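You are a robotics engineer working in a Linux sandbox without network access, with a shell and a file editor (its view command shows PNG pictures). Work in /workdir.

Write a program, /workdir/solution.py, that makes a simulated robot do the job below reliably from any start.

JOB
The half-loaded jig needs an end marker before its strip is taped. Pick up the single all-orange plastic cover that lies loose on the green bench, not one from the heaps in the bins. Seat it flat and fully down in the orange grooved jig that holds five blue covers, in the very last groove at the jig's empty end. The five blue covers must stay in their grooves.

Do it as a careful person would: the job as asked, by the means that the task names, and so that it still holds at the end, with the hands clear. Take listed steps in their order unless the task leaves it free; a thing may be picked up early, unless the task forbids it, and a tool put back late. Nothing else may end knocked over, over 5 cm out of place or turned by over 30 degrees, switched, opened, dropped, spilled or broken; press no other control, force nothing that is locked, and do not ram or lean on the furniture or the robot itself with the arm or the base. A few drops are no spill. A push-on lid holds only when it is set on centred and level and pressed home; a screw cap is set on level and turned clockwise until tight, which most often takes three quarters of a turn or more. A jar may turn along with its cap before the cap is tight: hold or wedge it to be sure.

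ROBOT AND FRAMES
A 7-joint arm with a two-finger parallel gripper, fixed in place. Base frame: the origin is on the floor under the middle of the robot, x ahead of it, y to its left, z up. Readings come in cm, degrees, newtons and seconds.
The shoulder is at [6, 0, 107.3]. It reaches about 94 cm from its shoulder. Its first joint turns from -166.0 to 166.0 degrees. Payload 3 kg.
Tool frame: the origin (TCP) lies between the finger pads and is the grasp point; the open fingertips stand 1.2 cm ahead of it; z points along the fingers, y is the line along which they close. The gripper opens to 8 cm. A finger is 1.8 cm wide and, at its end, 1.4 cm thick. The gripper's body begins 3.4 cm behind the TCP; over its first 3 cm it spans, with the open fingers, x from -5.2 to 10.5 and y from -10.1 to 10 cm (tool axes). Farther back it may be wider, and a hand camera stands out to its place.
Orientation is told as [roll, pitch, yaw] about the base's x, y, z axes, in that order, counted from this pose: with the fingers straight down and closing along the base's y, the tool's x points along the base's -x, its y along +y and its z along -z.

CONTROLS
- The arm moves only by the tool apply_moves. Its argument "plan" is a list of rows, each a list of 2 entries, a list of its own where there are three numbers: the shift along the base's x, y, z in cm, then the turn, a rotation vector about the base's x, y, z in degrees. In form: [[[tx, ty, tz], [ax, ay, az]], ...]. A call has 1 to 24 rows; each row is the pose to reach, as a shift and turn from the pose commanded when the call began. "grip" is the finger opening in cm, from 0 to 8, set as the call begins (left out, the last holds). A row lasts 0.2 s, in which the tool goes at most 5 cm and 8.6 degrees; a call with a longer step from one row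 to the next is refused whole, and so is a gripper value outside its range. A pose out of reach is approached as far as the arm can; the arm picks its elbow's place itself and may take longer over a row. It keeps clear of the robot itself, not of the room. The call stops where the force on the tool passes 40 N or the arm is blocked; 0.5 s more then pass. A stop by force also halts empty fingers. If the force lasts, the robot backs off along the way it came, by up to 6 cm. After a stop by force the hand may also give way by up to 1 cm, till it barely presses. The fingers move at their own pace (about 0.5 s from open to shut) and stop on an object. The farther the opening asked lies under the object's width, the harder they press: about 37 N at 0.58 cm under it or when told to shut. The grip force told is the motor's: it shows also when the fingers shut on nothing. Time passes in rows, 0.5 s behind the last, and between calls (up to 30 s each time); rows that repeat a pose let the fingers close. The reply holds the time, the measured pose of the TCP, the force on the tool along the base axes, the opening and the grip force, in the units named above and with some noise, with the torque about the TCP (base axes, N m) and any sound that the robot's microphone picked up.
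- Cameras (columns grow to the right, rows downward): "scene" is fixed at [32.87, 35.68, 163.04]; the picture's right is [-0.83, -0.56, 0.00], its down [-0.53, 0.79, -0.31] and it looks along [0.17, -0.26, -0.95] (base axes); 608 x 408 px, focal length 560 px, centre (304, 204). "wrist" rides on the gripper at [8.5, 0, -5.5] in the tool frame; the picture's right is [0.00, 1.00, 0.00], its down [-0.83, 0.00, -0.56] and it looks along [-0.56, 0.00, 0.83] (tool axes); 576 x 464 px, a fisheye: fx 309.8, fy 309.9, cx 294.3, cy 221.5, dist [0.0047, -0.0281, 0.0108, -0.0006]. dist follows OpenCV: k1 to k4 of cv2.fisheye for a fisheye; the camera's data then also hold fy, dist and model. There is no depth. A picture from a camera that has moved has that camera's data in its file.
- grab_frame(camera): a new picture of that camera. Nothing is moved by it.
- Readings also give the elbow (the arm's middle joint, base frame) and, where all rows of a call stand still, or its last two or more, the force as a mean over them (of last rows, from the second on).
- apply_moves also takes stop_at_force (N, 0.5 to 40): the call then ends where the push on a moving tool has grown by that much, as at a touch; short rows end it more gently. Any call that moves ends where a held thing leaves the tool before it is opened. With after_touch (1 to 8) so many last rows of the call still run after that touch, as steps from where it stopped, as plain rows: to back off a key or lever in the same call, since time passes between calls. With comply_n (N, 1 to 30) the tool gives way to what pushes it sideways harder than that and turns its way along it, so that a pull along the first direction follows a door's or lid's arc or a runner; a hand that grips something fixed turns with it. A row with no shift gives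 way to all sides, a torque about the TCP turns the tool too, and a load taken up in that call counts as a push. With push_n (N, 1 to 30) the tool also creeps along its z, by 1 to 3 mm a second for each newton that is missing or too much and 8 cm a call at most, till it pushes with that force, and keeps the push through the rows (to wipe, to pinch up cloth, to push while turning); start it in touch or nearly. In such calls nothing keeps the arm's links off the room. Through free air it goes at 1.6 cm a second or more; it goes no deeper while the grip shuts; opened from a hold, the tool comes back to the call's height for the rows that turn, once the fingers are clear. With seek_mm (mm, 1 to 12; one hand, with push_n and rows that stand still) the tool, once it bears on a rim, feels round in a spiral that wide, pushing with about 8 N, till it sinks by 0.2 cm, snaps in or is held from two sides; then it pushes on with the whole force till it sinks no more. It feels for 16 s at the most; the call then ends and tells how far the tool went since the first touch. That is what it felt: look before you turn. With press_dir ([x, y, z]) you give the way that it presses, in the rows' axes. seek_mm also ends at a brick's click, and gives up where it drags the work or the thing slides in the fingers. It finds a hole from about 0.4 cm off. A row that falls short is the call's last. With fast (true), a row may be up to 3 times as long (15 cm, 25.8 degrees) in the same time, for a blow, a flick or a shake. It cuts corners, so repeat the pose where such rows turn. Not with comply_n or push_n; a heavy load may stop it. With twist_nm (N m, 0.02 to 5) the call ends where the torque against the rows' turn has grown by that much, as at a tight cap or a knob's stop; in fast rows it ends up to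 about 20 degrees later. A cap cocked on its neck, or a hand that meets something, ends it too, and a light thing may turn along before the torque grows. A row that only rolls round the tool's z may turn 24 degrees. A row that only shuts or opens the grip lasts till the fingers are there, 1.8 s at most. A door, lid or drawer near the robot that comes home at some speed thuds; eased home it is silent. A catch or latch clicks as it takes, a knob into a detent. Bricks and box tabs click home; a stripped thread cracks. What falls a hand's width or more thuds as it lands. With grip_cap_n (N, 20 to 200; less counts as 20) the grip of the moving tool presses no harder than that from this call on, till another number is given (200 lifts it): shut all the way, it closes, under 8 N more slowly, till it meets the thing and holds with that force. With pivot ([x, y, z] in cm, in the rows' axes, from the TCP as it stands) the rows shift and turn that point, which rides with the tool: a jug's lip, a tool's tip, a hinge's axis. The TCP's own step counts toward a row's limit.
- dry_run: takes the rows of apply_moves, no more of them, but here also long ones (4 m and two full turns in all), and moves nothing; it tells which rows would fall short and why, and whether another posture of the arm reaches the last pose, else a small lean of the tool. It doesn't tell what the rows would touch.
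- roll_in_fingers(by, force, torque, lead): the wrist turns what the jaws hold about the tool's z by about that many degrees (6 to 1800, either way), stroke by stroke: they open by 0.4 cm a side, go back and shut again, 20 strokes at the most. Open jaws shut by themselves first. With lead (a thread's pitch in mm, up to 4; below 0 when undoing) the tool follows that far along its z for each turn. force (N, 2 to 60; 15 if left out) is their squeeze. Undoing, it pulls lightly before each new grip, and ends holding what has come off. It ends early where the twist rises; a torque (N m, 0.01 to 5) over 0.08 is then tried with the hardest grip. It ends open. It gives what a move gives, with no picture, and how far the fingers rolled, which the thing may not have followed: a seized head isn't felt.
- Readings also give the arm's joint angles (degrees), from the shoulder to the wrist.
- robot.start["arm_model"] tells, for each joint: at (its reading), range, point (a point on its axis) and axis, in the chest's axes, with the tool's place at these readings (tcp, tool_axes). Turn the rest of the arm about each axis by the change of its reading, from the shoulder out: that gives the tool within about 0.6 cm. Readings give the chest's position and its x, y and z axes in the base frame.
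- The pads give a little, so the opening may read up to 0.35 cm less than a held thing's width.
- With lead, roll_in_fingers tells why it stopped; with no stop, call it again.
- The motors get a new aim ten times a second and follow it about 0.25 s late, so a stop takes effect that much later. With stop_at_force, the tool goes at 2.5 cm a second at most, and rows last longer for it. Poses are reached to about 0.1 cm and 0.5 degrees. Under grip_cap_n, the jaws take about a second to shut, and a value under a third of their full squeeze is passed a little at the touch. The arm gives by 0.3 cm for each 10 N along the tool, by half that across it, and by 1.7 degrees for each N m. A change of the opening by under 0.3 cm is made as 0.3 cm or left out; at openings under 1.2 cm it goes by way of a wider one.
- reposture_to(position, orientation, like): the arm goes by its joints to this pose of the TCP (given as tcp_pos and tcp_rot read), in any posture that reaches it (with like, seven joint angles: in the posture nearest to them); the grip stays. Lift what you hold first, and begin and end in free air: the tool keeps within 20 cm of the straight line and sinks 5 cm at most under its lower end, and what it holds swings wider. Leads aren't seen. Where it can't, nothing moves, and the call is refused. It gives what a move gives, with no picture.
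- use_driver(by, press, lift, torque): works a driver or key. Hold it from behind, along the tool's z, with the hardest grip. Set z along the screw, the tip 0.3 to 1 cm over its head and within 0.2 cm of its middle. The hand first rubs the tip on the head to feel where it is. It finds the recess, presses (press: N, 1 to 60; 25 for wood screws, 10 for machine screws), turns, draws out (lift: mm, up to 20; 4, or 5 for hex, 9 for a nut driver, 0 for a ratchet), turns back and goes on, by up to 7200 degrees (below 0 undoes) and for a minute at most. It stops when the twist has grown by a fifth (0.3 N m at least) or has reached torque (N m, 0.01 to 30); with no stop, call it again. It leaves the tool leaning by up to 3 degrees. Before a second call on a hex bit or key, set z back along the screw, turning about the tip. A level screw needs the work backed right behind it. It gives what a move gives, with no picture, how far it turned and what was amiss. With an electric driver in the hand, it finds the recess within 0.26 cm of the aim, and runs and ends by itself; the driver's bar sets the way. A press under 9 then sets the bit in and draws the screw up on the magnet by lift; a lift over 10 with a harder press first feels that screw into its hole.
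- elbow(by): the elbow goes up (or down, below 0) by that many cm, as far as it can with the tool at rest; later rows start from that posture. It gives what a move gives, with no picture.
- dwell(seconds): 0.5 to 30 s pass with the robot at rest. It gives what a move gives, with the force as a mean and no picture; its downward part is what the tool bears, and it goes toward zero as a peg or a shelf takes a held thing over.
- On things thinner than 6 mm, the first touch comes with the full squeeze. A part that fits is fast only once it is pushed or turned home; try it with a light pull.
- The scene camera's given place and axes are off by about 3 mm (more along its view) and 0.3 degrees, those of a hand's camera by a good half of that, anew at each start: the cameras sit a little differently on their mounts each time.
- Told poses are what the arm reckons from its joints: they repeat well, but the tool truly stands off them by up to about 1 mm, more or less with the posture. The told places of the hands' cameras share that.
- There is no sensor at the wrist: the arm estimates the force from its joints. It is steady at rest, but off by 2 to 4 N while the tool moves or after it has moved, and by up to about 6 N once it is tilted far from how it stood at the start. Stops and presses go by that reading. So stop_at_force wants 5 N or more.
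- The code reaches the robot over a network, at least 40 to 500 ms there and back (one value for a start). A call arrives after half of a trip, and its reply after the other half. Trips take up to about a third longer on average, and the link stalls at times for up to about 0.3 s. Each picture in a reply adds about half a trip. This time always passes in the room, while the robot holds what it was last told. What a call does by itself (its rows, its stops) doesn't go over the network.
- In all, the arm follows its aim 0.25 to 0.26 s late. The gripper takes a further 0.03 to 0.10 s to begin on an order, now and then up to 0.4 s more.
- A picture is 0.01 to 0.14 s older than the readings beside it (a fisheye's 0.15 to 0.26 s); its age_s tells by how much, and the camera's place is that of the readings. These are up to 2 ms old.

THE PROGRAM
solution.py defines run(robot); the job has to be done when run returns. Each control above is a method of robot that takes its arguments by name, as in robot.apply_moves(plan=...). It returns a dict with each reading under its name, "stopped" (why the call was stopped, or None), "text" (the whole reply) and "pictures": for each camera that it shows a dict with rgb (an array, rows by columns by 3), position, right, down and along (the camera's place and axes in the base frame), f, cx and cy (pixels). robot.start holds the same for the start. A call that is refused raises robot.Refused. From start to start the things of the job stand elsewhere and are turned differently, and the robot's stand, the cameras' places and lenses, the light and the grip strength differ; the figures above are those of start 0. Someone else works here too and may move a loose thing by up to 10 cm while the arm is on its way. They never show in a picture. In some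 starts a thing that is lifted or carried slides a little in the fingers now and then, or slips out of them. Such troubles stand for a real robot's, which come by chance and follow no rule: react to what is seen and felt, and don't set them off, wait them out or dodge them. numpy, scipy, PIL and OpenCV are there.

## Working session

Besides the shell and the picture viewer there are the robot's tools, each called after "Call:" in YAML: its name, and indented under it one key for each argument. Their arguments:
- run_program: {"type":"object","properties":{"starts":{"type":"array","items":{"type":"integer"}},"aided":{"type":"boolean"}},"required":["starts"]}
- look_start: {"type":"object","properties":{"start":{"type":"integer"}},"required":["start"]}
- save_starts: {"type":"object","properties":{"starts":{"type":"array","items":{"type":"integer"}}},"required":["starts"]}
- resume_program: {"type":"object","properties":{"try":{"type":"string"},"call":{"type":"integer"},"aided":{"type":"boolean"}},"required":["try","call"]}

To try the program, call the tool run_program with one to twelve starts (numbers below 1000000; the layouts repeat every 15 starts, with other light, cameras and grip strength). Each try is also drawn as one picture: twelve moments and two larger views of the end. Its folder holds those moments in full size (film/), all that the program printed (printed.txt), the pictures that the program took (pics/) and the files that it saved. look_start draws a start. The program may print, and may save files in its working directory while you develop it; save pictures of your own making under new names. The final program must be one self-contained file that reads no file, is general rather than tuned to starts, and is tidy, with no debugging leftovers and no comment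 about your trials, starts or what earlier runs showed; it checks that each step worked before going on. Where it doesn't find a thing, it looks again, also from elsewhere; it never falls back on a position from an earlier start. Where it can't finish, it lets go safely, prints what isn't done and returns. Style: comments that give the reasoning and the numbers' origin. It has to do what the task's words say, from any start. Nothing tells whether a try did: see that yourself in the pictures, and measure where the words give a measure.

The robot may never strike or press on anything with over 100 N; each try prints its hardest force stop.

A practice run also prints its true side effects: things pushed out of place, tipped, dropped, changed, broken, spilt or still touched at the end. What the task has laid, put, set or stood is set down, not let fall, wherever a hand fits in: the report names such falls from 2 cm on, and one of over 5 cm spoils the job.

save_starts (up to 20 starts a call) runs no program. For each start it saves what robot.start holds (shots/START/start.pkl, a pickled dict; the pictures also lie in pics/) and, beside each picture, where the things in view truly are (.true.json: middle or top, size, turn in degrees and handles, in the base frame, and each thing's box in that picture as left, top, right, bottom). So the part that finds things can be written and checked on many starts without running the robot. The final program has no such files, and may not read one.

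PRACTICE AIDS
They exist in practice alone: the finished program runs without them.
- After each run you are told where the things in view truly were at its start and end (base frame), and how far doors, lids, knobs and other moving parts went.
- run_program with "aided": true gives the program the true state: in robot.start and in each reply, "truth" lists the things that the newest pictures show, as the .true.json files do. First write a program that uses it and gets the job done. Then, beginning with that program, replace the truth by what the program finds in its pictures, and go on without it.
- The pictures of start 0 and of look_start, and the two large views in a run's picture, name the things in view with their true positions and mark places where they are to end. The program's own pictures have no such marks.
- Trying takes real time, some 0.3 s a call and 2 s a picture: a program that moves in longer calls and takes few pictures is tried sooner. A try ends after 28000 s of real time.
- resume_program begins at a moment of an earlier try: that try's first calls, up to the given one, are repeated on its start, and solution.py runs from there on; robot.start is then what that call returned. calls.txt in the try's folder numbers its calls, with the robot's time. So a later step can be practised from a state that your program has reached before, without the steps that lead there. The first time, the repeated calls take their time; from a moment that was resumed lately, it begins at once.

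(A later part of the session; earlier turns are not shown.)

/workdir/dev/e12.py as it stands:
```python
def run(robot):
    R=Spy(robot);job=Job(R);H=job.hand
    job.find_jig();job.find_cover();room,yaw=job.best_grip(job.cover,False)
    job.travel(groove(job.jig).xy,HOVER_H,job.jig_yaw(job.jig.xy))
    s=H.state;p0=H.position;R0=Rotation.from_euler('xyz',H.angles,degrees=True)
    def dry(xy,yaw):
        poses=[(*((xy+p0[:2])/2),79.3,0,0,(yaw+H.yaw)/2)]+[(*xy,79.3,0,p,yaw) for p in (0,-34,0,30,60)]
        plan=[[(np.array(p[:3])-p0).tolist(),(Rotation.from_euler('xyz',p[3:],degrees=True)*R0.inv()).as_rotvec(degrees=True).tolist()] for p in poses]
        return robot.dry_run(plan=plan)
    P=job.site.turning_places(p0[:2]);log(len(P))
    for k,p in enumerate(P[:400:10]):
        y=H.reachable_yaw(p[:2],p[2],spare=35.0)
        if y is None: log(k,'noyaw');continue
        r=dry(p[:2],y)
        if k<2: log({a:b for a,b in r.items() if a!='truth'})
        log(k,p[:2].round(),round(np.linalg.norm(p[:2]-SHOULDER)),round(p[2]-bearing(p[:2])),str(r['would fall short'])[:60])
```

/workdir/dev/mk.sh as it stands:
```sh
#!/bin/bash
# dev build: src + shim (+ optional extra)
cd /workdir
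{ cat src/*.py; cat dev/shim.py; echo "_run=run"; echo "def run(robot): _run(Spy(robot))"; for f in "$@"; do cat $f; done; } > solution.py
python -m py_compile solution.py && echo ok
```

Call:
run_program:
  starts: [15,16]
  aided: true

```text
start 15: the program crashed; ended at 10 s after 9 calls; force stops 0; side effects: none; picture: runs/035_start15/film.png
truly, at the start (base frame, cm): filmless cover middle [64.4, 15.5, 76.2], turned 19.0 degrees; tenth groove of jig 2 top [47.5, 34.7, 77.3], turned 11.0 degrees; batch ticket pad middle [24.0, 55.2, 76.4], turned -48.0 degrees; batch ticket pad middle [33.2, 62.9, 76.4], turned -41.0 degrees; grooved jig number 2 middle [48.7, 28.2, 76.8], turned 11.0 degrees; plastic cover middle [49.0, 27.5, 77.6], turned 11.0 degrees; plastic cover middle [49.0, 26.0, 77.6], turned 11.0 degrees; plastic cover middle [49.5, 24.5, 77.6], turned 11.0 degrees; plastic cover middle [49.8, 23.1, 77.6], turned 11.0 degrees; plastic cover middle [58.3, 43.0, 81.9], turned 139.0 degrees; plastic cover middle [58.6, 46.0, 82.4], turned -14.0 degrees; rubber stamp middle [48.8, 67.2, 79.9], turned -45.0 degrees; plastic cover middle [50.0, 21.6, 77.6], turned 11.0 degrees; plastic cover middle [59.1, 47.3, 81.9], turned 79.0 degrees
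truly, at the end (base frame, cm): filmless cover middle [64.4, 15.5, 76.2], turned 19.0 degrees; tenth groove of jig 2 top [47.5, 34.7, 77.3], turned 11.0 degrees; plastic cover middle [49.0, 27.5, 77.6], turned 11.0 degrees; grooved jig number 2 middle [48.7, 28.2, 76.8], turned 11.0 degrees; plastic cover middle [49.0, 26.0, 77.6], turned 11.0 degrees; plastic cover middle [49.5, 24.5, 77.6], turned 11.0 degrees; plastic cover middle [58.3, 43.0, 81.9], turned 139.0 degrees; plastic cover middle [61.7, 38.2, 82.2], turned 142.0 degrees; plastic cover middle [49.8, 23.1, 77.6], turned 11.0 degrees; plastic cover middle [62.1, 39.0, 82.6], turned 92.0 degrees; plastic cover middle [58.6, 46.0, 82.4], turned -14.0 degrees; plastic cover middle [50.0, 21.6, 77.6], turned 11.0 degrees; plastic cover middle [64.0, 38.4, 84.2], turned -37.0 degrees; plastic cover middle [63.8, 39.3, 83.2], turned -111.0 degrees; plastic cover middle [63.8, 40.0, 83.7], turned -140.0 degrees; plastic cover middle [63.3, 41.1, 82.4], turned 103.0 degrees
Traceback (most recent call last):
  File "solution.py", line 1264, in run
    log(k,p[:2].round(),round(np.linalg.norm(p[:2]-SHOULDER)),round(p[2]-bearing(p[:2])),str(r['would fall short'])[:60])
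                                                                                             ~^^^^^^^^^^^^^^^^^^^^
KeyError: 'would fall short'

start 16: the program crashed; ended at 11 s after 9 calls; force stops 0; side effects: none; picture: runs/035_start16/film.png
truly, at the start (base frame, cm): filmless cover middle [41.1, 65.8, 76.2], turned 140.0 degrees; tenth groove of jig 2 top [19.1, 68.1, 77.3], turned 55.0 degrees; plastic cover middle [30.1, 60.7, 77.6], turned 55.0 degrees; plastic cover middle [28.9, 61.5, 77.6], turned 55.0 degrees; plastic cover middle [27.7, 62.3, 77.6], turned 55.0 degrees; plastic cover middle [26.3, 63.0, 77.6], turned 55.0 degrees; plastic cover middle [25.3, 64.1, 77.6], turned 55.0 degrees; grooved jig number 2 middle [24.6, 64.3, 76.8], turned 55.0 degrees; plastic cover middle [26.7, 80.6, 82.2], turned -173.0 degrees; plastic cover middle [28.1, 82.4, 84.2], turned 8.0 degrees; plastic cover middle [26.3, 81.5, 82.6], turned 137.0 degrees; plastic cover middle [20.8, 81.6, 81.9], turned -176.0 degrees; plastic cover middle [27.4, 82.9, 83.2], turned -66.0 degrees; plastic cover middle [26.8, 83.4, 83.7], turned -95.0 degrees; plastic cover middle [29.3, 81.9, 81.9], turned -96.0 degrees
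truly, at the end (base frame, cm): filmless cover middle [41.1, 65.8, 76.2], turned 140.0 degrees; tenth groove of jig 2 top [19.1, 68.1, 77.3], turned 55.0 degrees; plastic cover middle [25.3, 64.1, 77.6], turned 55.0 degrees; grooved jig number 2 middle [24.6, 64.3, 76.8], turned 55.0 degrees; plastic cover middle [26.3, 63.0, 77.6], turned 55.0 degrees; plastic cover middle [20.8, 81.6, 81.9], turned -176.0 degrees; plastic cover middle [27.7, 62.3, 77.6], turned 55.0 degrees; plastic cover middle [26.7, 80.6, 82.2], turned -173.0 degrees; plastic cover middle [28.9, 61.5, 77.6], turned 55.0 degrees; plastic cover middle [26.3, 81.5, 82.6], turned 137.0 degrees; plastic cover middle [18.9, 84.0, 82.4], turned 31.0 degrees; plastic cover middle [30.1, 60.7, 77.6], turned 55.0 degrees; plastic cover middle [28.1, 82.4, 84.2], turned 8.0 degrees; plastic cover middle [27.4, 82.9, 83.2], turned -66.0 degrees; plastic cover middle [26.8, 83.4, 83.7], turned -95.0 degrees; plastic cover middle [25.7, 83.8, 82.4], turned 148.0 degrees
Traceback (most recent call last):
  File "solution.py", line 1264, in run
    log(k,p[:2].round(),round(np.linalg.norm(p[:2]-SHOULDER)),round(p[2]-bearing(p[:2])),str(r['would fall short'])[:60])
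                                                                                             ~^^^^^^^^^^^^^^^^^^^^
KeyError: 'would fall short'
```

```bash
cd /workdir; tail -1 runs/035_start15/log.txt; sed -i "s/r\['would fall short'\]/r.get('would fall short')/" dev/e12.py; bash dev/mk.sh dev/e12.py
```

```text
1 noyaw
ok
```

Call:
run_program:
  starts: [15,16]
  aided: true

```text
start 15: the program ran to its end; ended at 10 s after 20 calls; force stops 0; side effects: none; picture: runs/036_start15/film.png
truly, at the start (base frame, cm): filmless cover middle [64.4, 15.5, 76.2], turned 19.0 degrees; tenth groove of jig 2 top [47.5, 34.7, 77.3], turned 11.0 degrees; batch ticket pad middle [24.0, 55.2, 76.4], turned -48.0 degrees; batch ticket pad middle [33.2, 62.9, 76.4], turned -41.0 degrees; grooved jig number 2 middle [48.7, 28.2, 76.8], turned 11.0 degrees; plastic cover middle [49.0, 27.5, 77.6], turned 11.0 degrees; plastic cover middle [49.0, 26.0, 77.6], turned 11.0 degrees; plastic cover middle [49.5, 24.5, 77.6], turned 11.0 degrees; plastic cover middle [49.8, 23.1, 77.6], turned 11.0 degrees; plastic cover middle [58.3, 43.0, 81.9], turned 139.0 degrees; plastic cover middle [58.6, 46.0, 82.4], turned -14.0 degrees; rubber stamp middle [48.8, 67.2, 79.9], turned -45.0 degrees; plastic cover middle [50.0, 21.6, 77.6], turned 11.0 degrees; plastic cover middle [59.1, 47.3, 81.9], turned 79.0 degrees
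truly, at the end (base frame, cm): filmless cover middle [64.4, 15.5, 76.2], turned 19.0 degrees; tenth groove of jig 2 top [47.5, 34.7, 77.3], turned 11.0 degrees; plastic cover middle [49.0, 27.5, 77.6], turned 11.0 degrees; grooved jig number 2 middle [48.7, 28.2, 76.8], turned 11.0 degrees; plastic cover middle [49.0, 26.0, 77.6], turned 11.0 degrees; plastic cover middle [49.5, 24.5, 77.6], turned 11.0 degrees; plastic cover middle [58.3, 43.0, 81.9], turned 139.0 degrees; plastic cover middle [61.7, 38.2, 82.2], turned 142.0 degrees; plastic cover middle [49.8, 23.1, 77.6], turned 11.0 degrees; plastic cover middle [62.1, 39.0, 82.6], turned 92.0 degrees; plastic cover middle [58.6, 46.0, 82.4], turned -14.0 degrees; plastic cover middle [50.0, 21.6, 77.6], turned 11.0 degrees; plastic cover middle [64.0, 38.4, 84.2], turned -37.0 degrees; plastic cover middle [63.8, 39.3, 83.2], turned -111.0 degrees; plastic cover middle [63.8, 40.0, 83.7], turned -140.0 degrees; plastic cover middle [63.3, 41.1, 82.4], turned 103.0 degrees

start 16: the program ran to its end; ended at 13 s after 21 calls; force stops 0; side effects: none; picture: runs/036_start16/film.png
truly, at the start (base frame, cm): filmless cover middle [41.1, 65.8, 76.2], turned 140.0 degrees; tenth groove of jig 2 top [19.1, 68.1, 77.3], turned 55.0 degrees; plastic cover middle [30.1, 60.7, 77.6], turned 55.0 degrees; plastic cover middle [28.9, 61.5, 77.6], turned 55.0 degrees; plastic cover middle [27.7, 62.3, 77.6], turned 55.0 degrees; plastic cover middle [26.3, 63.0, 77.6], turned 55.0 degrees; plastic cover middle [25.3, 64.1, 77.6], turned 55.0 degrees; grooved jig number 2 middle [24.6, 64.3, 76.8], turned 55.0 degrees; plastic cover middle [26.7, 80.6, 82.2], turned -173.0 degrees; plastic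 cover middle [28.1, 82.4, 84.2], turned 8.0 degrees; plastic cover middle [26.3, 81.5, 82.6], turned 137.0 degrees; plastic cover middle [20.8, 81.6, 81.9], turned -176.0 degrees; plastic cover middle [27.4, 82.9, 83.2], turned -66.0 degrees; plastic cover middle [26.8, 83.4, 83.7], turned -95.0 degrees; plastic cover middle [29.3, 81.9, 81.9], turned -96.0 degrees
truly, at the end (base frame, cm): filmless cover middle [41.1, 65.8, 76.2], turned 140.0 degrees; tenth groove of jig 2 top [19.1, 68.1, 77.3], turned 55.0 degrees; plastic cover middle [25.3, 64.1, 77.6], turned 55.0 degrees; grooved jig number 2 middle [24.6, 64.3, 76.8], turned 55.0 degrees; plastic cover middle [26.3, 63.0, 77.6], turned 55.0 degrees; plastic cover middle [20.8, 81.6, 81.9], turned -176.0 degrees; plastic cover middle [27.7, 62.3, 77.6], turned 55.0 degrees; plastic cover middle [26.7, 80.6, 82.2], turned -173.0 degrees; plastic cover middle [26.3, 81.5, 82.6], turned 137.0 degrees; plastic cover middle [28.9, 61.5, 77.6], turned 55.0 degrees; plastic cover middle [18.9, 84.0, 82.4], turned 31.0 degrees; plastic cover middle [28.1, 82.4, 84.2], turned 8.0 degrees; plastic cover middle [30.1, 60.7, 77.6], turned 55.0 degrees; plastic cover middle [27.4, 82.9, 83.2], turned -66.0 degrees; plastic cover middle [26.8, 83.4, 83.7], turned -95.0 degrees; plastic cover middle [25.7, 83.8, 82.4], turned 148.0 degrees
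```

```bash
cd /workdir; wc -l src/*; cat src/10_head.py src/25_room.py src/30_hand.py
```

```text
   55 src/10_head.py
  438 src/20_vision.py
  147 src/25_room.py
  108 src/30_hand.py
  472 src/40_job.py
 1220 total
"""Seat the loose orange cover in the last groove of the half-loaded jig.

The jig and the cover are found by colour and size in top views made from the camera
pictures. The cover is taken by its two ends, since a pinch across its boat-shaped
width rolls it over, and is carried low. Over the jig, cover and groove are measured in
one and the same wrist picture, so that the camera's mounting error cancels. Heights
that matter are felt by a light touch. Whatever goes amiss, the cover is sought anew
and the next step is chosen from how it lies.

Units: cm, degrees, newtons. A yaw is a turn about the base's z.
"""
from dataclasses import dataclass, replace
from functools import cached_property

import cv2
import numpy as np
from scipy.ndimage import gaussian_filter1d
from scipy.optimize import least_squares
from scipy.spatial.transform import Rotation

# The parts and the workplace, as measured.
BENCH_Z = 76.0          # nominal; refined from the jig's apparent size and by touch
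COVER_L, COVER_W, COVER_H = 6.2, 1.3, 0.5
COVER_RIM = 0.38        # flat on top and boat-shaped below: widest this far above its keel
JIG_L, JIG_W, JIG_H = 16.8, 7.2, 1.6
GROOVE_DEPTH, PITCH = 0.3, 1.48
GROOVES = (np.arange(10) - 4.5) * PITCH   # along the jig, from the blue end to the empty one
BLUE_COUNT = 5
BIN_H = 7.5

# The hand, from its data sheet.
TIP = 1.2               # the fingertips stand this far ahead of the TCP
FINGER_W, FINGER_T = 1.8, 1.4
SHOULDER = np.array([6.0, 0.0])
REACH = 79.0            # of the 94 cm, what is left at bench height with the fingers down

# Heights of the fingertips over the bench. The cover is carried at the least that will
# do, since from a few cm a dropped one bounces off and turns over.
SKIM_H = 1.0            # over bare bench
OVER_JIG_H = 2.3        # 0.5 cm over the covers in a jig
OVER_BIN_H = 4.3        # the hand's body passes 0.7 cm over a bin's rim
HOVER_H = 11.0          # the fingers too are well over the bins
SURVEY_H = 25.0         # the wrist camera takes in jig, cover and bin together

# Openings of the fingers.
ENDS_OPEN = 7.6         # 0.7 cm to spare at each end of the cover
GROOVE_OPEN = 7.0       # the fingertips still stand on the jig's 7.2 cm top
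PINCH_OPEN = 4.0        # across it, with 1.3 cm to spare for a cover that is hard to see

# The leans at which the camera, and the body's other side, come down to the bench.
GRIP_LEAN, FREE_LEAN = -34.0, 60.0

ATTEMPTS = 24


# ---------------------------------------------------------------- room for the hand

# The hand from below as a cross of discs, (along, across) its yaw: the body lies across
# (10.1 cm each way), the camera (10.5) and the box opposite (5.2) along.
BODY_RADIUS = 2.2
BODY = np.vstack([lattice(0, 0, -8.0, 8.0, 2.0), lattice(-8.6, 3.3, 0, 0, 2.0)])
FINGER_RADIUS = np.hypot(FINGER_W, FINGER_T) / 2
LOAD = lattice(0, 0, -3.8, 3.8, 1.3)   # the fingertips and the cover between them
# What comes within 2 cm of the bench as the hand leans one way (camera) and the other (body).
LEAN_SWEEP = np.vstack([lattice(-13.5, -9, -3, 3, 1.5), lattice(2, 8, -11, 11, 1.5)])


def placed(shape, poses):
    """Base-frame points of a shape (along, across) at each of an array of poses (x, y, yaw)."""
    along, across = (np.moveaxis(heading(poses[..., 2:] + turn), 0, -1) for turn in (0, 90))
    return poses[..., None, :2] + shape[:, :1] * along + shape[:, 1:] * across


class Site:
    """What stands in the hand's way: the bins for its body, the jig for its fingers."""

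    def __init__(self, jig):
        self.jig = jig
        self.centre = jig.xy
        self.rims = self.bare = False

    def update(self, scene, wrist, fingertips):
        """Take in two pictures of one moment, the wrist's from well above the bins.

        Blue is mapped at the height of a bin's rim. What is really lower falls elsewhere
        in each picture, and so is wiped out by the other one.
        """
        bench = self.jig.z - JIG_H
        far, near = (TopView(view, self.centre, bench + BIN_H, 45.0, 0.3) for view in (scene, wrist))
        rows, columns = np.indices(wrist.r.shape)
        # The wrist camera sees freely above the fingers and within 55 degrees of its axis.
        field = ((rows < wrist.project(fingertips)[1] - 10)
                 & (np.hypot(columns - wrist.cam["cx"], rows - wrist.cam["cy"]) < 0.95 * wrist.cam["f"]))
        seen = far.mask(scene.bin_blue) | near.mask(wrist.bin_blue & wrist.lit_blue)
        empty = far.mask(scene.green) | near.mask(field) & ~near.grown(near.mask(wrist.blue), 0.3)
        empty |= box_distance(self.jig, JIG_L + 5, JIG_W + 5, near.xy) < 0   # its blue covers
        self.rims = (self.rims | seen) & ~empty
        solid = np.any(near.blobs(near.closed(self.rims, 0.6), 6.0, np.inf) + [np.zeros_like(seen)], axis=0)
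        self.grid = near
        self.from_rim = near.distances(solid)
        floor = TopView(wrist, self.centre, bench, 45.0, 0.3)
        self.bare |= floor.mask(wrist.green) | TopView(scene, self.centre, bench, 45.0, 0.3).mask(scene.green)
        self.bench_top = floor.closed(self.bare, 5.0)   # bridges the jigs and the lamps' glare

    def rim_distance(self, points):
        return self.grid.at(self.from_rim, points)

    def blue_distance(self, points):
        middle = Pose(*self.jig.world([GROOVES[BLUE_COUNT // 2], 0]), self.jig.yaw)
        return box_distance(middle, BLUE_COUNT * PITCH, COVER_L, points)

    def jig_distance(self, points):
        return box_distance(self.jig, JIG_L, JIG_W, points)

    def on_jig(self, cover):
        return cover.z > self.jig.z - GROOVE_DEPTH

    def finger_room(self, hand, opening, on_jig):
        """Gap between the fingers and the jig, or the blue covers if they work on its top."""
        offset = (opening + FINGER_T) / 2
        fingers = hand.world([[0, -offset], [0, offset]])
        return (self.blue_distance(fingers) if on_jig else self.jig_distance(fingers)).min() - FINGER_RADIUS

    def room(self, hand, opening, on_jig):
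        """The least gap that the lowered hand has in this pose, its reach counted as a wall."""
        # A lean (slope) takes the wrist, 21 cm above the TCP, away from the camera's side.
        reach = REACH - 21 * np.sin(np.radians(hand.slope)) * heading(hand.yaw) @ heading(bearing(hand.xy))
        return min(self.rim_distance(hand.world(BODY)).min() - BODY_RADIUS,
                   self.finger_room(hand, opening, on_jig),
                   reach - np.linalg.norm(hand.xy - SHOULDER))

    def is_open_place(self, cover, on_jig):
        """Whether the cover could lie there well clear of other things."""
        if on_jig:
            along, across = self.jig.local(cover.xy)
            outline = cover.world(COVER_OUTLINE[:, :2])
            return along < GROOVES[-1] and abs(across) < 1.6 and self.blue_distance(outline).min() > 0.5
        return self.grid.at(self.bare, cover.world(lattice(-5.5, 5.5, -2.0, 2.0, 1.0))).mean() > 0.95

    def open_place(self, near, yaw):
        """The nearest spot on the bench with room for a grip along or across this yaw; or None."""
        for shift in sorted(lattice(-30, 30, -30, 30, 2.0), key=np.linalg.norm):
            poses = [Pose(*(near + shift), 0, yaw + turn) for turn in (0, 90)]
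            if all(self.is_open_place(pose, False) and self.room(pose, ENDS_OPEN, False) > 2.0 for pose in poses):
                return near + shift
        return None

    def turning_places(self, near):
        """Poses (x, y, yaw) in which the hand has room to lean both ways, the best first."""
        grid = self.grid
        spots = near + lattice(-40, 40, -40, 40, 1.0)
        # The cover needs bench all round it. The arm follows a deep lean best at middle reach, and sideways.
        spots = spots[(grid.at(grid.distances(~self.bench_top), spots) > 8)
                      & (abs(np.linalg.norm(spots - SHOULDER, axis=1) - 58) < 15)]
        poses = np.vstack([np.column_stack([spots, bearing(spots) + side * turn])
                           for side in (-1, 1) for turn in (75, 90, 105, 120)])
        sweep = placed(LEAN_SWEEP, poses)
        # The wrist, 6 cm in radius, is below a bin's rim up to 20 cm from the TCP.
        clear = ((np.minimum(self.jig_distance(sweep), self.rim_distance(sweep) - 1).min(-1) > 0.5)
                 & (self.rim_distance(placed(lattice(-10, 20, 0, 0, 2.0), poses)).min(-1) > 8)
                 & grid.at(grid.closed(self.bare, 1.0), placed(lattice(-4, 4, -5, 5, 1.0), poses)).all(-1))
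        # What else is not bare may be glare or lie flat, but is best left alone.
        cost = np.linalg.norm(poses[:, :2] - near, axis=1) + 2 * grid.at(self.bench_top & ~self.bare, sweep).sum(-1)
        return poses[clear][cost[clear].argsort()]

    def route(self, start, goal, yaw_range):
        """Rows (x, y, yaw) and their heights for the carry on which a slip would do least harm."""
        grid = self.grid
        # The cover itself no longer lies where the hand stands.
        from_things = grid.distances(~self.bare & (np.linalg.norm(grid.xy - start[:2], axis=-1) > 4))
        off_bench = grid.grown(~self.bench_top, COVER_L / 2)

        def body_gap(poses):
            return self.rim_distance(placed(BODY, poses)).min(-1) - BODY_RADIUS

        def heights(poses):
            load = placed(LOAD, poses)
            free = np.minimum(grid.at(from_things, load), self.jig_distance(load)).min(-1) > FINGER_RADIUS + 0.6
            # The body keeps 1 cm from the bins, or as much as it has had at the start.
            by_bin = body_gap(poses) < min(1.0, body_gap(start) - 0.1)
            return np.where(by_bin, OVER_BIN_H, np.where(free, SKIM_H, OVER_JIG_H))

        # There is one corner on the way. The hand may turn before it, after it and at the goal.
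        ways = np.array([[start, [*corner, yaw], [*goal[:2], arrival], goal]
                         for corner in (start + goal)[:2] / 2 + lattice(-14, 14, -14, 14, 2.0)
                         for yaw in (start[2], *np.clip(goal[2] + np.arange(-60, 61, 30), *yaw_range))
                         for arrival in (yaw, goal[2])])
        legs = np.diff(ways, axis=1)
        counts = np.maximum(np.linalg.norm(legs[..., :2], axis=-1) / 1.5, abs(legs[..., 2]) / 7.5)
        poses = ways[:, :-1, None] + np.linspace(0, 1, 14)[:, None] * legs[:, :, None]
        load = placed(LOAD, poses)
        # At a rim's height the fingers reach 2.5 cm beyond their tips, so that is barred.
        harm = (heights(poses) ** 2 + 6 * np.clip(2.2 - body_gap(poses), 0, 1.2)
                + 200 * np.maximum(2.5 - self.rim_distance(load).min(-1), 0)
                + 30 * np.maximum(0.7 - self.blue_distance(load[..., 1:-1, :]).min(-1), 0)
                + 30 * grid.at(off_bench, poses))
        best = (counts * (1 + harm.mean(-1))).sum(1).argmin()
        rows = np.vstack([[start]] + [np.linspace(first, first + leg, int(np.ceil(count)) + 1)[1:]
                                      for first, leg, count in zip(ways[best], legs[best], counts[best])])
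        # The hand is up a row early and a row too long, and climbs or sinks 1 cm to a row.
        apart = abs(np.arange(len(rows))[:, None] - np.arange(len(rows)))
        return rows, (heights(rows) - np.maximum(apart - 1, 0)).max(1)
# ---------------------------------------------------------------- the arm

class Hand:
    """Moves in absolute poses, light touches, the grip and the cameras."""

    def __init__(self, robot):
        self.robot = robot
        self.state = robot.start
        self.roll_range = robot.start["arm_model"]["range"][6]
        self.gains = {name: white_balance(picture) for name, picture in robot.start["pictures"].items()}
        # Rows count from the commanded pose, so that is kept here, with the yaw unwrapped.
        self.position = np.array(self.state["tcp_pos"], float)
        self.angles = np.array(self.state["tcp_rot"], float)

    @property
    def yaw(self):
        return self.angles[2]

    @property
    def measured(self):
        return np.array(self.state["tcp_pos"], float)

    @property
    def opening(self):
        return self.state["width"]

    @property
    def gripping(self):
        """The motor's force shows also when shut on nothing; the cover is 0.5 cm at its thinnest."""
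        return self.state["gripper_force"] > 5 and self.opening > 0.2

    def look(self, camera="wrist"):
        picture = self.robot.grab_frame(camera=camera)["pictures"][camera]
        return View(picture, self.gains[camera])

    def yaw_range(self, xy, spare=12.0):
        """The yaws that the last joint can hold at xy.

        With the fingers down, that joint reads the arm's bearing less the yaw.
        """
        joint = self.state["joint angles"][6] + wrap(bearing(xy) - bearing(self.position))
        return self.yaw + joint - self.roll_range[1] + spare, self.yaw + joint - self.roll_range[0] - spare

    def reachable_yaw(self, xy, yaw, spare=12.0):
        """This yaw give or take full turns, as the last joint can hold it at xy; or None."""
        low, high = self.yaw_range(xy, spare)
        nearest = self.yaw + wrap(yaw - self.yaw)
        return next((option for option in (nearest, nearest - 360, nearest + 360) if low < option < high), None)

    def move(self, position, yaw=None, pitch=0.0, step=4.0, **options):
        """Go there on a straight line, `step` cm to a row. False if it did not get there."""
        start = np.concatenate([self.position, self.angles])
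        goal = np.concatenate([position, [0.0, pitch, self.yaw if yaw is None else yaw]])
        span = goal - start
        # The limits are 5 cm and 8.6 degrees to a row.
        count = int(np.ceil(max(np.linalg.norm(span[:3]) / step, np.linalg.norm(span[3:]) / 7.5, 1)))
        return self.follow(np.linspace(start, goal, count + 1)[1:], **options)

    def follow(self, poses, **options):
        """Pass through poses (x, y, z, roll, pitch, yaw), one to a row. False if it did not get there."""
        way = poses[-1, :3] - self.position
        poses = np.vstack([poses, poses[-1]])   # a row at rest, so that a picture taken next is current
        for chunk in np.array_split(poses, np.ceil(len(poses) / 24)):   # 24 rows to a call
            back = Rotation.from_euler("xyz", self.angles, degrees=True).inv()
            plan = [[(pose[:3] - self.position).tolist(),
                     (Rotation.from_euler("xyz", pose[3:], degrees=True) * back).as_rotvec(degrees=True).tolist()]
                    for pose in chunk]
            self.state = self.robot.apply_moves(plan=plan, **options)
            # A pose out of reach ends a call without a stop being told.
            if self.state["stopped"] or np.linalg.norm(self.measured - chunk[-1, :3]) > 0.8:
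                self.adopt_stop(way)
                return False
            self.position, self.angles = chunk[-1, :3], chunk[-1, 3:]
        return True

    def adopt_stop(self, way):
        """After a stop the commanded pose is the measured one, or its foot on the rows' line."""
        if "row's line" in (self.state["stopped"] or "") and way.any():
            self.position = self.position + way * ((self.measured - self.position) @ way) / (way @ way)
        else:
            self.position = self.measured
        turn = np.array(self.state["tcp_rot"], float)
        self.angles = self.angles + wrap(turn - self.angles)

    def to_height(self, z, **options):
        return self.move(np.append(self.position[:2], z), pitch=self.angles[1], **options)

    def feel_down(self, lowest):
        """Sink at 3 mm/s to a touch. Gives the TCP's height there, or None if there is none above `lowest`."""
        # 6 N lies just above the 2 to 4 N by which the force reading errs in motion.
        # The arm gives by 0.3 cm before it reads that much, so the aim lies deeper.
        touched = not self.to_height(lowest - 0.4, step=0.06, stop_at_force=6.0)
        return self.measured[2] if touched and self.measured[2] > lowest else None

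    def wipe(self, xy):
        """From a touch, bear down with about 3 N and slide there, then lift off."""
        # The arm gives 0.3 cm for 10 N. Faster than 0.7 cm/s the fingertips skid.
        self.to_height(self.position[2] - 0.1)
        self.move(np.append(xy, self.position[2]), pitch=self.angles[1], step=0.13)
        self.to_height(self.position[2] + 2.0, step=1.0)

    def grip(self, opening):
        """Set the fingers and give them the 0.5 s stroke and up to 0.5 s of delay."""
        for _ in range(2):   # a stop by force halts the fingers too
            self.state = self.robot.apply_moves(plan=[[[0, 0, 0], [0, 0, 0]]] * 4, grip=opening)
            if not self.state["stopped"]:
                break
            self.adopt_stop(np.zeros(3))
```

```bash
cd /workdir; cat src/40_job.py
```

```text
# ---------------------------------------------------------------- the job

class Unfinished(Exception):
    """The job cannot go on."""


class Job:
    def __init__(self, robot):
        self.hand = Hand(robot)
        self.bench = BENCH_Z
        self.site = None
        self.cover = None       # where it was last known to be
        self.tumbled = False    # it has fallen or sat badly, so it may be upside down
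        self.face_down = False
        self.blocked = False    # the hand met something on its way down to it
        self.felt = False       # a press has just told where it is
        self.clearings = 0      # tries in a row to get it out of a tight spot

    @property
    def jig(self):
        return self.site.jig

    # ------------------------------------------------------------ getting about

    def level(self, height):
        """The TCP's z when the fingertips are this high over the bench."""
        return self.bench + TIP + height

    def at(self, xy, height):
        return np.append(xy[:2], self.level(height))

    def rise(self, height):
        if self.hand.position[2] < self.level(height) - 0.1:
            self.hand.to_height(self.level(height))

    def travel(self, xy, height, yaw, pitch=0.0, **options):
        """Take the empty hand there over the bins."""
        self.rise(HOVER_H)
        arrived = self.hand.move(self.at(xy, max(height, HOVER_H)), yaw, pitch, **options)
        return arrived and (height >= HOVER_H or self.hand.to_height(self.level(height)))

    def jig_yaw(self, xy):
        """The yaw along the jig, if possible with the camera toward its blue end."""
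        options = (self.hand.reachable_yaw(xy, self.jig.yaw + turn) for turn in (0, 180))
        return next(yaw for yaw in options if yaw is not None)

    def holds(self):
        """The opening reads up to 0.35 cm under the cover's length."""
        return abs(self.hand.opening - COVER_L) < 0.6

    # ------------------------------------------------------------ looking

    def survey(self, xy):
        """Look down on a place with both cameras, and bring the map of the bins up to date."""
        self.travel(xy, SURVEY_H, self.jig_yaw(xy), grip=8.0)
        wrist, scene = self.hand.look(), self.hand.look("scene")
        self.site.update(scene, wrist, self.hand.measured - [0, 0, TIP])
        return wrist, scene

    def survey_jig(self):
        return self.survey(self.jig.world([3.0, 0])[:2])[0]

    def find_jig(self):
        """Find the jig, moving the arm about if it is in the way, and measure it from above."""
        hand = self.hand
        scene = hand.look("scene")
        centre = scene.position + scene.axes[2] * (self.bench - scene.position[2]) / scene.axes[2][2]
        for offset in (None, (0, 0), (-8, 18), (-8, -18), (-22, 0), (12, 0)):
            if offset is not None:
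                self.travel(centre[:2] + offset, SURVEY_H, hand.yaw)
                scene = hand.look("scene")
            self.cover = self.cover or find_cover_on_bench(scene, centre, self.bench)
            jig = find_jig(scene, centre, self.bench) or find_jig(hand.look(), centre, self.bench)
            if jig is None:
                continue
            self.site = Site(jig)
            jig = find_jig(self.survey_jig(), jig.xy, self.bench, 20.0)
            log('   jig', jig)
            if jig is not None:
                self.site.jig, self.bench = jig, jig.z - JIG_H
                return
        raise Unfinished("the jig with the five blue covers was not found")

    def inspect_jig(self, index=-1):
        """The cover if it is on or against the jig, as seen from low over that groove."""
        spot = groove(self.jig, index).xy
        if np.linalg.norm(self.hand.position[:2] - spot) < 1.0:
            self.hand.move(self.at(self.hand.position, OVER_BIN_H), step=1.0)
            self.hand.move(self.at(spot, OVER_BIN_H), self.jig_yaw(spot), grip=8.0)
        else:
            self.travel(spot, OVER_BIN_H, self.jig_yaw(spot), grip=8.0)
        view = self.hand.look()
        self.site.jig = refine_jig(view, self.jig, (0.6, 0.3, 0.2)) or self.jig
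        cover = find_cover_by_jig(view, self.jig)
        log('   inspect', cover, cover and self.jig.local(cover.xy))
        return cover

    def search_bench(self, xy):
        """The cover if it lies free on the bench, as seen from high over xy.

        A distant sighting counts only once the wrist camera has confirmed it from above.
        """
        for _ in range(2):
            wrist, scene = self.survey(xy)
            cover = find_cover_on_bench(wrist, xy, self.bench, self.jig)
            if cover and np.linalg.norm(cover.xy - xy) < 13:
                return cover
            cover = cover or find_cover_on_bench(scene, xy, self.bench, self.jig)
            if cover is None:
                break
            xy = cover.xy
        return None

    def find_cover(self):
        """Seek the cover where it was last, then on the jig, then all round."""
        last = self.cover.xy if self.cover else self.jig.xy
        cover = self.search_bench(last) or self.inspect_jig() or self.inspect_jig(BLUE_COUNT)
        for turn in range(0, 360, 60):
            spot = last + 16 * heading(self.jig.yaw + turn)
            if cover is None and 35 < np.linalg.norm(spot - SHOULDER) < REACH:
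                cover = self.search_bench(spot)
        if cover is None:
            raise Unfinished("the loose orange cover was not found")
        self.cover = cover

    def sight_cover(self):
        """Measure the cover on the bench from close by. Gives the view, or None if it is gone."""
        view = self.hand.look()
        guess = Pose(*self.cover.xy, self.bench + COVER_RIM, self.cover.yaw)
        cover = refine_cover(view, guess)
        if cover is None:
            guess = find_cover_on_bench(view, guess.xy, self.bench, self.jig, 16.0)
            cover = guess and (refine_cover(view, guess) or guess)
        log('   cover', cover)
        self.cover = cover or self.cover
        return cover and view

    # ------------------------------------------------------------ making room

    def best_grip(self, cover, on_jig, across=False):
        """The room and the yaw for a grip across the cover, or else by its ends."""
        axis, opening = (cover.yaw, PINCH_OPEN) if across else (cover.yaw + 90, ENDS_OPEN)
        yaws = [self.hand.reachable_yaw(cover.xy, axis + turn) for turn in (0, 180)]
        grips = [(self.site.room(Pose(*cover.xy, 0, yaw), opening, on_jig), yaw) for yaw in yaws if yaw is not None]
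        # With room to spare either way, the smaller turn to the jig's yaw wins.
        return max(grips, key=lambda grip: min(grip[0], 2.0) - abs(wrap(grip[1] - self.jig.yaw)) / 400)

    def plan_drag(self):
        """Where the shut fingers can press on the cover, and the shift to a place with room."""
        site, cover = self.site, self.cover
        on_jig = site.on_jig(cover)
        leans = (0.0, 15.0) if np.linalg.norm(cover.xy - SHOULDER) > REACH - 1 else (0.0,)
        presses = []
        for along, across in lattice(-2.1, 2.1, -0.7, 0.7, 0.7):
            xy = cover.world([along, across])[:2]
            if on_jig and site.jig_distance(xy) > -0.5:
                continue   # a press on an overhang would tip it off
            for lean in leans:
                for yaw in range(0, 360, 10):
                    press = Pose(*xy, 0, self.hand.reachable_yaw(xy, yaw), lean)
                    room = -1 if press.yaw is None else site.room(press, 0, on_jig)
                    if room > 0:
                        presses.append((min(room, 1.2) - 0.2 * abs(along) - abs(across) - lean / 30, room, press))
        presses = sorted(presses, key=lambda entry: -entry[0])[:40]

        def shifted(pose, shift):
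            return replace(pose, x=pose.x + shift[0], y=pose.y + shift[1])

        outline = cover.world(COVER_OUTLINE[:, :2])[:, :2]
        obstacle = site.blue_distance if on_jig else site.jig_distance
        gap = min(obstacle(outline).min(), 0.5)
        for shift in sorted(lattice(-14, 14, -14, 14, 1.0), key=np.linalg.norm):
            goal, way = shifted(cover, shift), np.linspace(0, shift, 9)[1:]
            # No gap may shrink on the way, unless it is ample.
            if (np.linalg.norm(shift) < (1 if on_jig else 3) or not site.is_open_place(goal, on_jig)
                    or self.best_grip(goal, on_jig)[0] < (0.3 if on_jig else 2.0)
                    or min(obstacle(outline + step).min() for step in way) < gap):
                continue
            for _, room, press in presses:
                if all(site.room(shifted(press, step), 0, on_jig) >= min(room, 0.6) for step in way):
                    return press, shift
        return None

    def drag_clear(self):
        """Draw the cover under the shut fingertips to where it can be gripped, if there is a way."""
        plan = self.plan_drag()
        log('   DRAG', plan)
        if plan is None:
            return False
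        (press, shift), hand = plan, self.hand
        # Leaning, the fingertips touch with their rear edge.
        lean = np.radians(press.slope)
        xy = press.xy - (FINGER_W / 2 * np.cos(lean) - TIP * np.sin(lean)) * heading(press.yaw) * (lean > 0)
        clear_h = self.cover.z - self.bench + (1.0 if abs(self.cover.slope) < 5 else 1.8)
        self.travel(xy, HOVER_H, press.yaw, press.slope, grip=0.0)
        # The descent ends short of the bench, so a touch means that the cover is there.
        if hand.to_height(self.level(clear_h), stop_at_force=8.0) and hand.feel_down(self.level(0.15)):
            hand.wipe(xy + shift)
            self.cover = replace(self.cover, x=self.cover.x + shift[0], y=self.cover.y + shift[1])
        return True

    def lift_clear(self):
        """Pinch the cover across its middle and lay it aside, if there is room. It may roll."""
        hand, cover = self.hand, self.cover
        # For a cover that is on the jig or leans on it, the fingertips may land on the jig.
        raised = self.site.on_jig(cover) or self.site.jig_distance(cover.world([[-3, 0], [3, 0]])).min() < 0.3
        room, yaw = self.best_grip(cover, raised, across=True)
        log('   LIFT', raised, room, yaw)
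        if room < -0.5:
            return False
        self.travel(cover.xy, HOVER_H, yaw, grip=PINCH_OPEN)
        if hand.to_height(self.level(JIG_H + 1.0), stop_at_force=8.0) and hand.feel_down(self.level(-0.5)):
            hand.to_height(hand.position[2] + 0.1)   # so that the fingers do not draw the jig along
            hand.grip(0.0)
            self.tumbled = True
        return True

    def make_room(self):
        """Get the cover out of a tight spot. False if there is no way."""
        # A drag keeps it face up, but needs it flat on the bench. What fails is not repeated at once.
        flat = abs(self.cover.slope) < 5 and not self.site.on_jig(self.cover)
        self.clearings += 1
        if self.clearings > 9:
            raise Unfinished("the orange cover lies where the hand cannot get at it")
        if flat == (self.clearings % 3 != 0):
            return self.drag_clear() or self.lift_clear()
        return self.lift_clear() or self.drag_clear()

    # ------------------------------------------------------------ picking up

    def come_down(self, yaw, opening):
        """Straddle the cover on the bench with the fingertips just touching.

        It is looked at anew at each height, since it may be moved meanwhile. Gives the
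        last view, or None if the cover is no longer there or something is in the way.
        """
        hand = self.hand
        axis = round(wrap(yaw - self.cover.yaw, 180) / 90) * 90
        self.travel(self.cover.xy, HOVER_H, yaw, grip=opening)
        for height in (OVER_BIN_H, 0.9, 0.0, None):
            planned = self.cover
            view = self.sight_cover()
            turn = wrap(self.cover.yaw + axis - hand.yaw, 180)
            if view is None or np.linalg.norm(self.cover.xy - planned.xy) > 1.2 or abs(turn) > 15:
                log('MOVED')
                return None
            if height is None:
                return view
            free = hand.move(np.append(self.cover.xy, hand.position[2]), hand.yaw + turn, step=1.0)
            if height:
                free = free and hand.to_height(self.level(height), stop_at_force=8.0)
            else:
                touch = hand.feel_down(self.level(-0.5))
                # The bench's height is known to 0.3 cm, and anything lying on it is thicker.
                free = free and touch is not None and touch < self.level(0.45)
                self.bench = touch - TIP if free else self.bench
            if not free:
                log('BLOCKED')
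                self.blocked = True
                return None

    def pick_from_bench(self, yaw):
        view = self.come_down(yaw, ENDS_OPEN)
        if view is None:
            return False
        self.face_down = self.tumbled and shows_keel(view, self.cover)
        return self.take()

    def pick_from_jig(self, yaw):
        hand = self.hand
        self.travel(self.cover.xy, HOVER_H, yaw, grip=GROOVE_OPEN)
        if not hand.to_height(self.level(JIG_H + 1.2), stop_at_force=8.0):
            self.blocked = True
            return False
        touch = hand.feel_down(self.level(JIG_H - 0.3))
        if touch and self.site.finger_room(Pose(*hand.position, hand.yaw), GROOVE_OPEN, True) < -0.3:
            hand.to_height(touch + 0.2)   # a finger that closed on a blue cover would roll it over
        return self.take()

    def take(self):
        """Shut the fingers. True if they have the cover by its ends."""
        self.hand.grip(0.0)
        self.tumbled = self.tumbled or not self.holds()
        return self.holds()

    # ------------------------------------------------------------ setting down

    def carry(self, xy, yaw):
        """Take the held cover there, as low as the way allows. False if it slipped out."""
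        hand = self.hand
        rows, heights = self.site.route(np.append(hand.position[:2], hand.yaw), np.append(xy, yaw), hand.yaw_range(xy))
        heights += 0 if self.holds() else 1.2   # pinched across, it may hang aslant
        log('   ROUTE', heights.round(1).tolist())
        if not hand.to_height(self.level(heights[0]), step=1.0):
            return False
        upright = np.zeros((len(rows), 2))
        return hand.follow(np.column_stack([rows[:, :2], self.level(heights), upright, rows[:, 2]])) and hand.gripping

    def set_down(self):
        """Lower the held cover until it bears on something, and open. False if it had slipped out."""
        hand = self.hand
        self.cover = Pose(*hand.position[:2], self.bench, hand.yaw + 90)
        if hand.position[2] > self.level(SKIM_H + 0.1):
            hand.to_height(self.level(SKIM_H), stop_at_force=8.0)
        if hand.gripping and hand.feel_down(self.level(-0.5)):
            hand.to_height(hand.position[2] + 0.1)   # so that the fingers do not scrape as they open
        held = hand.gripping
        hand.grip(ENDS_OPEN)
        return held

    def lay_aside(self):
        """Set the held cover down on the nearest open stretch of the bench."""
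        spot = self.site.open_place(self.hand.position[:2], self.hand.yaw)
        log('   ASIDE', spot, self.hand.opening)
        if spot is not None:
            self.carry(spot, self.hand.yaw)
        self.set_down()

    def let_go(self):
        """Free the hand without dropping anything, and lift it clear."""
        if self.hand.gripping:
            self.lay_aside()
        self.rise(HOVER_H)

    def turn_over(self):
        """Bring the held, upside-down cover onto its keel.

        It is laid down, gripped again with the hand leaning one way, and let go with the
        hand leaning the other way. It tips over once it has been rolled by about 82 degrees.
        """
        hand = self.hand
        for place in self.site.turning_places(hand.position[:2]):
            spot, yaw = place[:2], hand.reachable_yaw(place[:2], place[2], spare=35.0)   # a lean uses some up
            if yaw is not None:
                break
        else:
            raise Unfinished("the cover is upside down, and there is no room to turn it over")
        log('   TURN', self.jig.local(spot), yaw - self.jig.yaw)
        self.face_down = False   # the next close look or press tells
        if not (self.carry(spot, yaw) and self.set_down()):
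            return
        # The hand leans 2 cm up, since at full lean its body hangs 1 cm lower than the upright fingertips.
        hand.to_height(self.level(2.0), step=1.0)
        hand.move(self.at(spot - 0.1 * heading(yaw), 2.0), pitch=GRIP_LEAN)
        hand.feel_down(self.level(0))
        hand.grip(0.0)
        if self.holds() and hand.to_height(self.level(2.0), step=0.5) and hand.move(hand.position, pitch=FREE_LEAN):
            hand.feel_down(self.level(0))
        hand.grip(ENDS_OPEN)
        hand.to_height(self.level(HOVER_H))
        hand.move(hand.position)

    def place(self):
        """Lay the held cover in the last groove. True if it was let go there."""
        hand = self.hand
        # From two grooves short of it, the jig's end shows beyond the cover.
        stage = groove(self.jig, -3).xy
        if not self.carry(stage, self.jig_yaw(stage)):
            return False
        if hand.position[2] > self.level(OVER_JIG_H + 0.1):
            hand.to_height(self.level(OVER_JIG_H), stop_at_force=8.0)
        view = hand.look()
        jig = refine_jig(view, self.jig, (1.0, 0.6, 0.3, 0.2))
        log('   jig', jig)
        if jig is None:
            self.let_go()
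            self.find_jig()
            return False
        self.site.jig = jig
        # The camera's error in height shows in the jig, and is the same for the cover.
        height = hand.measured[2] - self.level(0) + jig.z - JIG_H + COVER_RIM
        guess = Pose(*hand.measured[:2], height, hand.yaw + 90)
        held = fit_rim(view, coverness(view, jig), guess, (0.5, 0.5, 0.15, 1.0, 1.5))
        log('   held', held, held and guess.local(held.xy), held and held.yaw - guess.yaw)
        held = held or guess
        goal = groove(jig)
        yaw = hand.yaw + wrap(goal.yaw - held.yaw, 180)
        xy = Pose(*goal.xy, 0, yaw).world(-Pose(*hand.position, hand.yaw).local(held.xy))
        # The body passes the bin by less than 1 cm here, so the hand feels its way.
        if not (self.holds() and hand.move(self.at(xy, OVER_JIG_H), yaw, step=0.5, stop_at_force=8.0)
                and self.holds() and hand.feel_down(self.level(JIG_H - 0.3)) and self.holds()):
            return False
        hand.grip(GROOVE_OPEN)
        return True

    # ------------------------------------------------------------ checking

    def in_last_groove(self, cover):
        goal = groove(self.jig)
        along, across = np.abs(goal.local(cover.xy))
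        # Grooves are 1.48 cm apart, and leave a cover 0.35 cm of play each way.
        return self.site.on_jig(cover) and along < 0.7 and across < 0.4 and abs(wrap(cover.yaw - goal.yaw, 180)) < 6

    def looks_seated(self):
        """False if the cover is seen out of the last groove. In harsh light it may not show."""
        cover = self.inspect_jig()
        return cover is None or self.in_last_groove(cover)

    def press_groove(self, index, yaw):
        """The TCP's z when the shut fingertips rest lightly on the middle of that groove; or None."""
        hand = self.hand
        hand.move(self.at(groove(self.jig, index).xy, OVER_BIN_H), yaw, grip=0.0)
        hand.to_height(self.level(OVER_JIG_H + 0.2), stop_at_force=8.0)
        touch = hand.feel_down(self.level(JIG_H - 0.3))
        hand.to_height(self.level(OVER_BIN_H), step=1.0)
        return touch

    def press_home(self):
        """Press the cover down, and compare with the ribs of a bare groove. True if it is fully down."""
        # Shut fingers can press at any yaw, so the body is turned away from the bin.
        spot = groove(self.jig).xy
        yaws = np.clip(self.hand.yaw + np.array([0, -20, 20]), *self.hand.yaw_range(spot))
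        yaw = max(yaws, key=lambda yaw: self.site.room(Pose(*spot, 0, yaw), 0, True))
        ribs, top = self.press_groove(-3, yaw), self.press_groove(-1, yaw)
        # Fully down, the cover stands 0.2 cm proud; riding on an end 0.35, upside down 0.45.
        proud = top - ribs if top and ribs else 0.0
        log('   PRESS', ribs and ribs - self.level(0), proud)
        self.felt, self.face_down = 0.31 <= proud < 0.65, 0.4 < proud < 0.65
        return 0.09 < proud < 0.31

    # ------------------------------------------------------------ the whole

    def attempt(self):
        """Do the step that the cover's place calls for. True once the cover is seated."""
        if not self.felt:
            self.find_cover()
            # One that slipped out at the last moment may be where it belongs.
            if self.in_last_groove(self.cover) and self.press_home() and self.looks_seated():
                return True
        on_jig = self.site.on_jig(self.cover)
        room, yaw = self.best_grip(self.cover, on_jig)
        log('ATTEMPT', self.cover, 'on_jig', on_jig, 'room', room, yaw, 'down', self.face_down, 'blocked', self.blocked)
        # The bin stands close by the grooves: there the map's doubt goes to the hand, which feels its way.
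        cramped = self.blocked or room < (-1.0 if on_jig else 0.0) or abs(self.cover.slope) > 5
        self.blocked = self.felt = False
        if cramped and self.make_room():
            return False
        if not (self.pick_from_jig(yaw) if on_jig else self.pick_from_bench(yaw)):
            return False
        self.clearings = 0
        if self.face_down:
            self.turn_over()
        elif self.place() and self.looks_seated() and self.press_home() and self.looks_seated():
            return True
        self.tumbled = True
        self.cover = groove(self.jig) if self.felt else Pose(*self.hand.position[:2], self.bench, 0)
        return False

    def do(self):
        self.find_jig()
        for _ in range(ATTEMPTS):
            if self.attempt():
                break
            self.let_go()
        else:
            raise Unfinished("the orange cover is not seated in the last groove")
        count = blue_covers_in_place(self.survey_jig(), self.jig)
        if count < BLUE_COUNT:
            raise Unfinished(f"only {count} blue covers are seen in their grooves")


def run(robot):
    job = Job(robot)
    try:
        job.do()
        print("Done: the orange cover is seated in the last groove, the five blue ones are in theirs.")
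    except (Unfinished, robot.Refused) as why:
        print("Not done:", why)
        try:
            job.let_go()
        except robot.Refused as refusal:
            print("The hand could not be cleared:", refusal)
```

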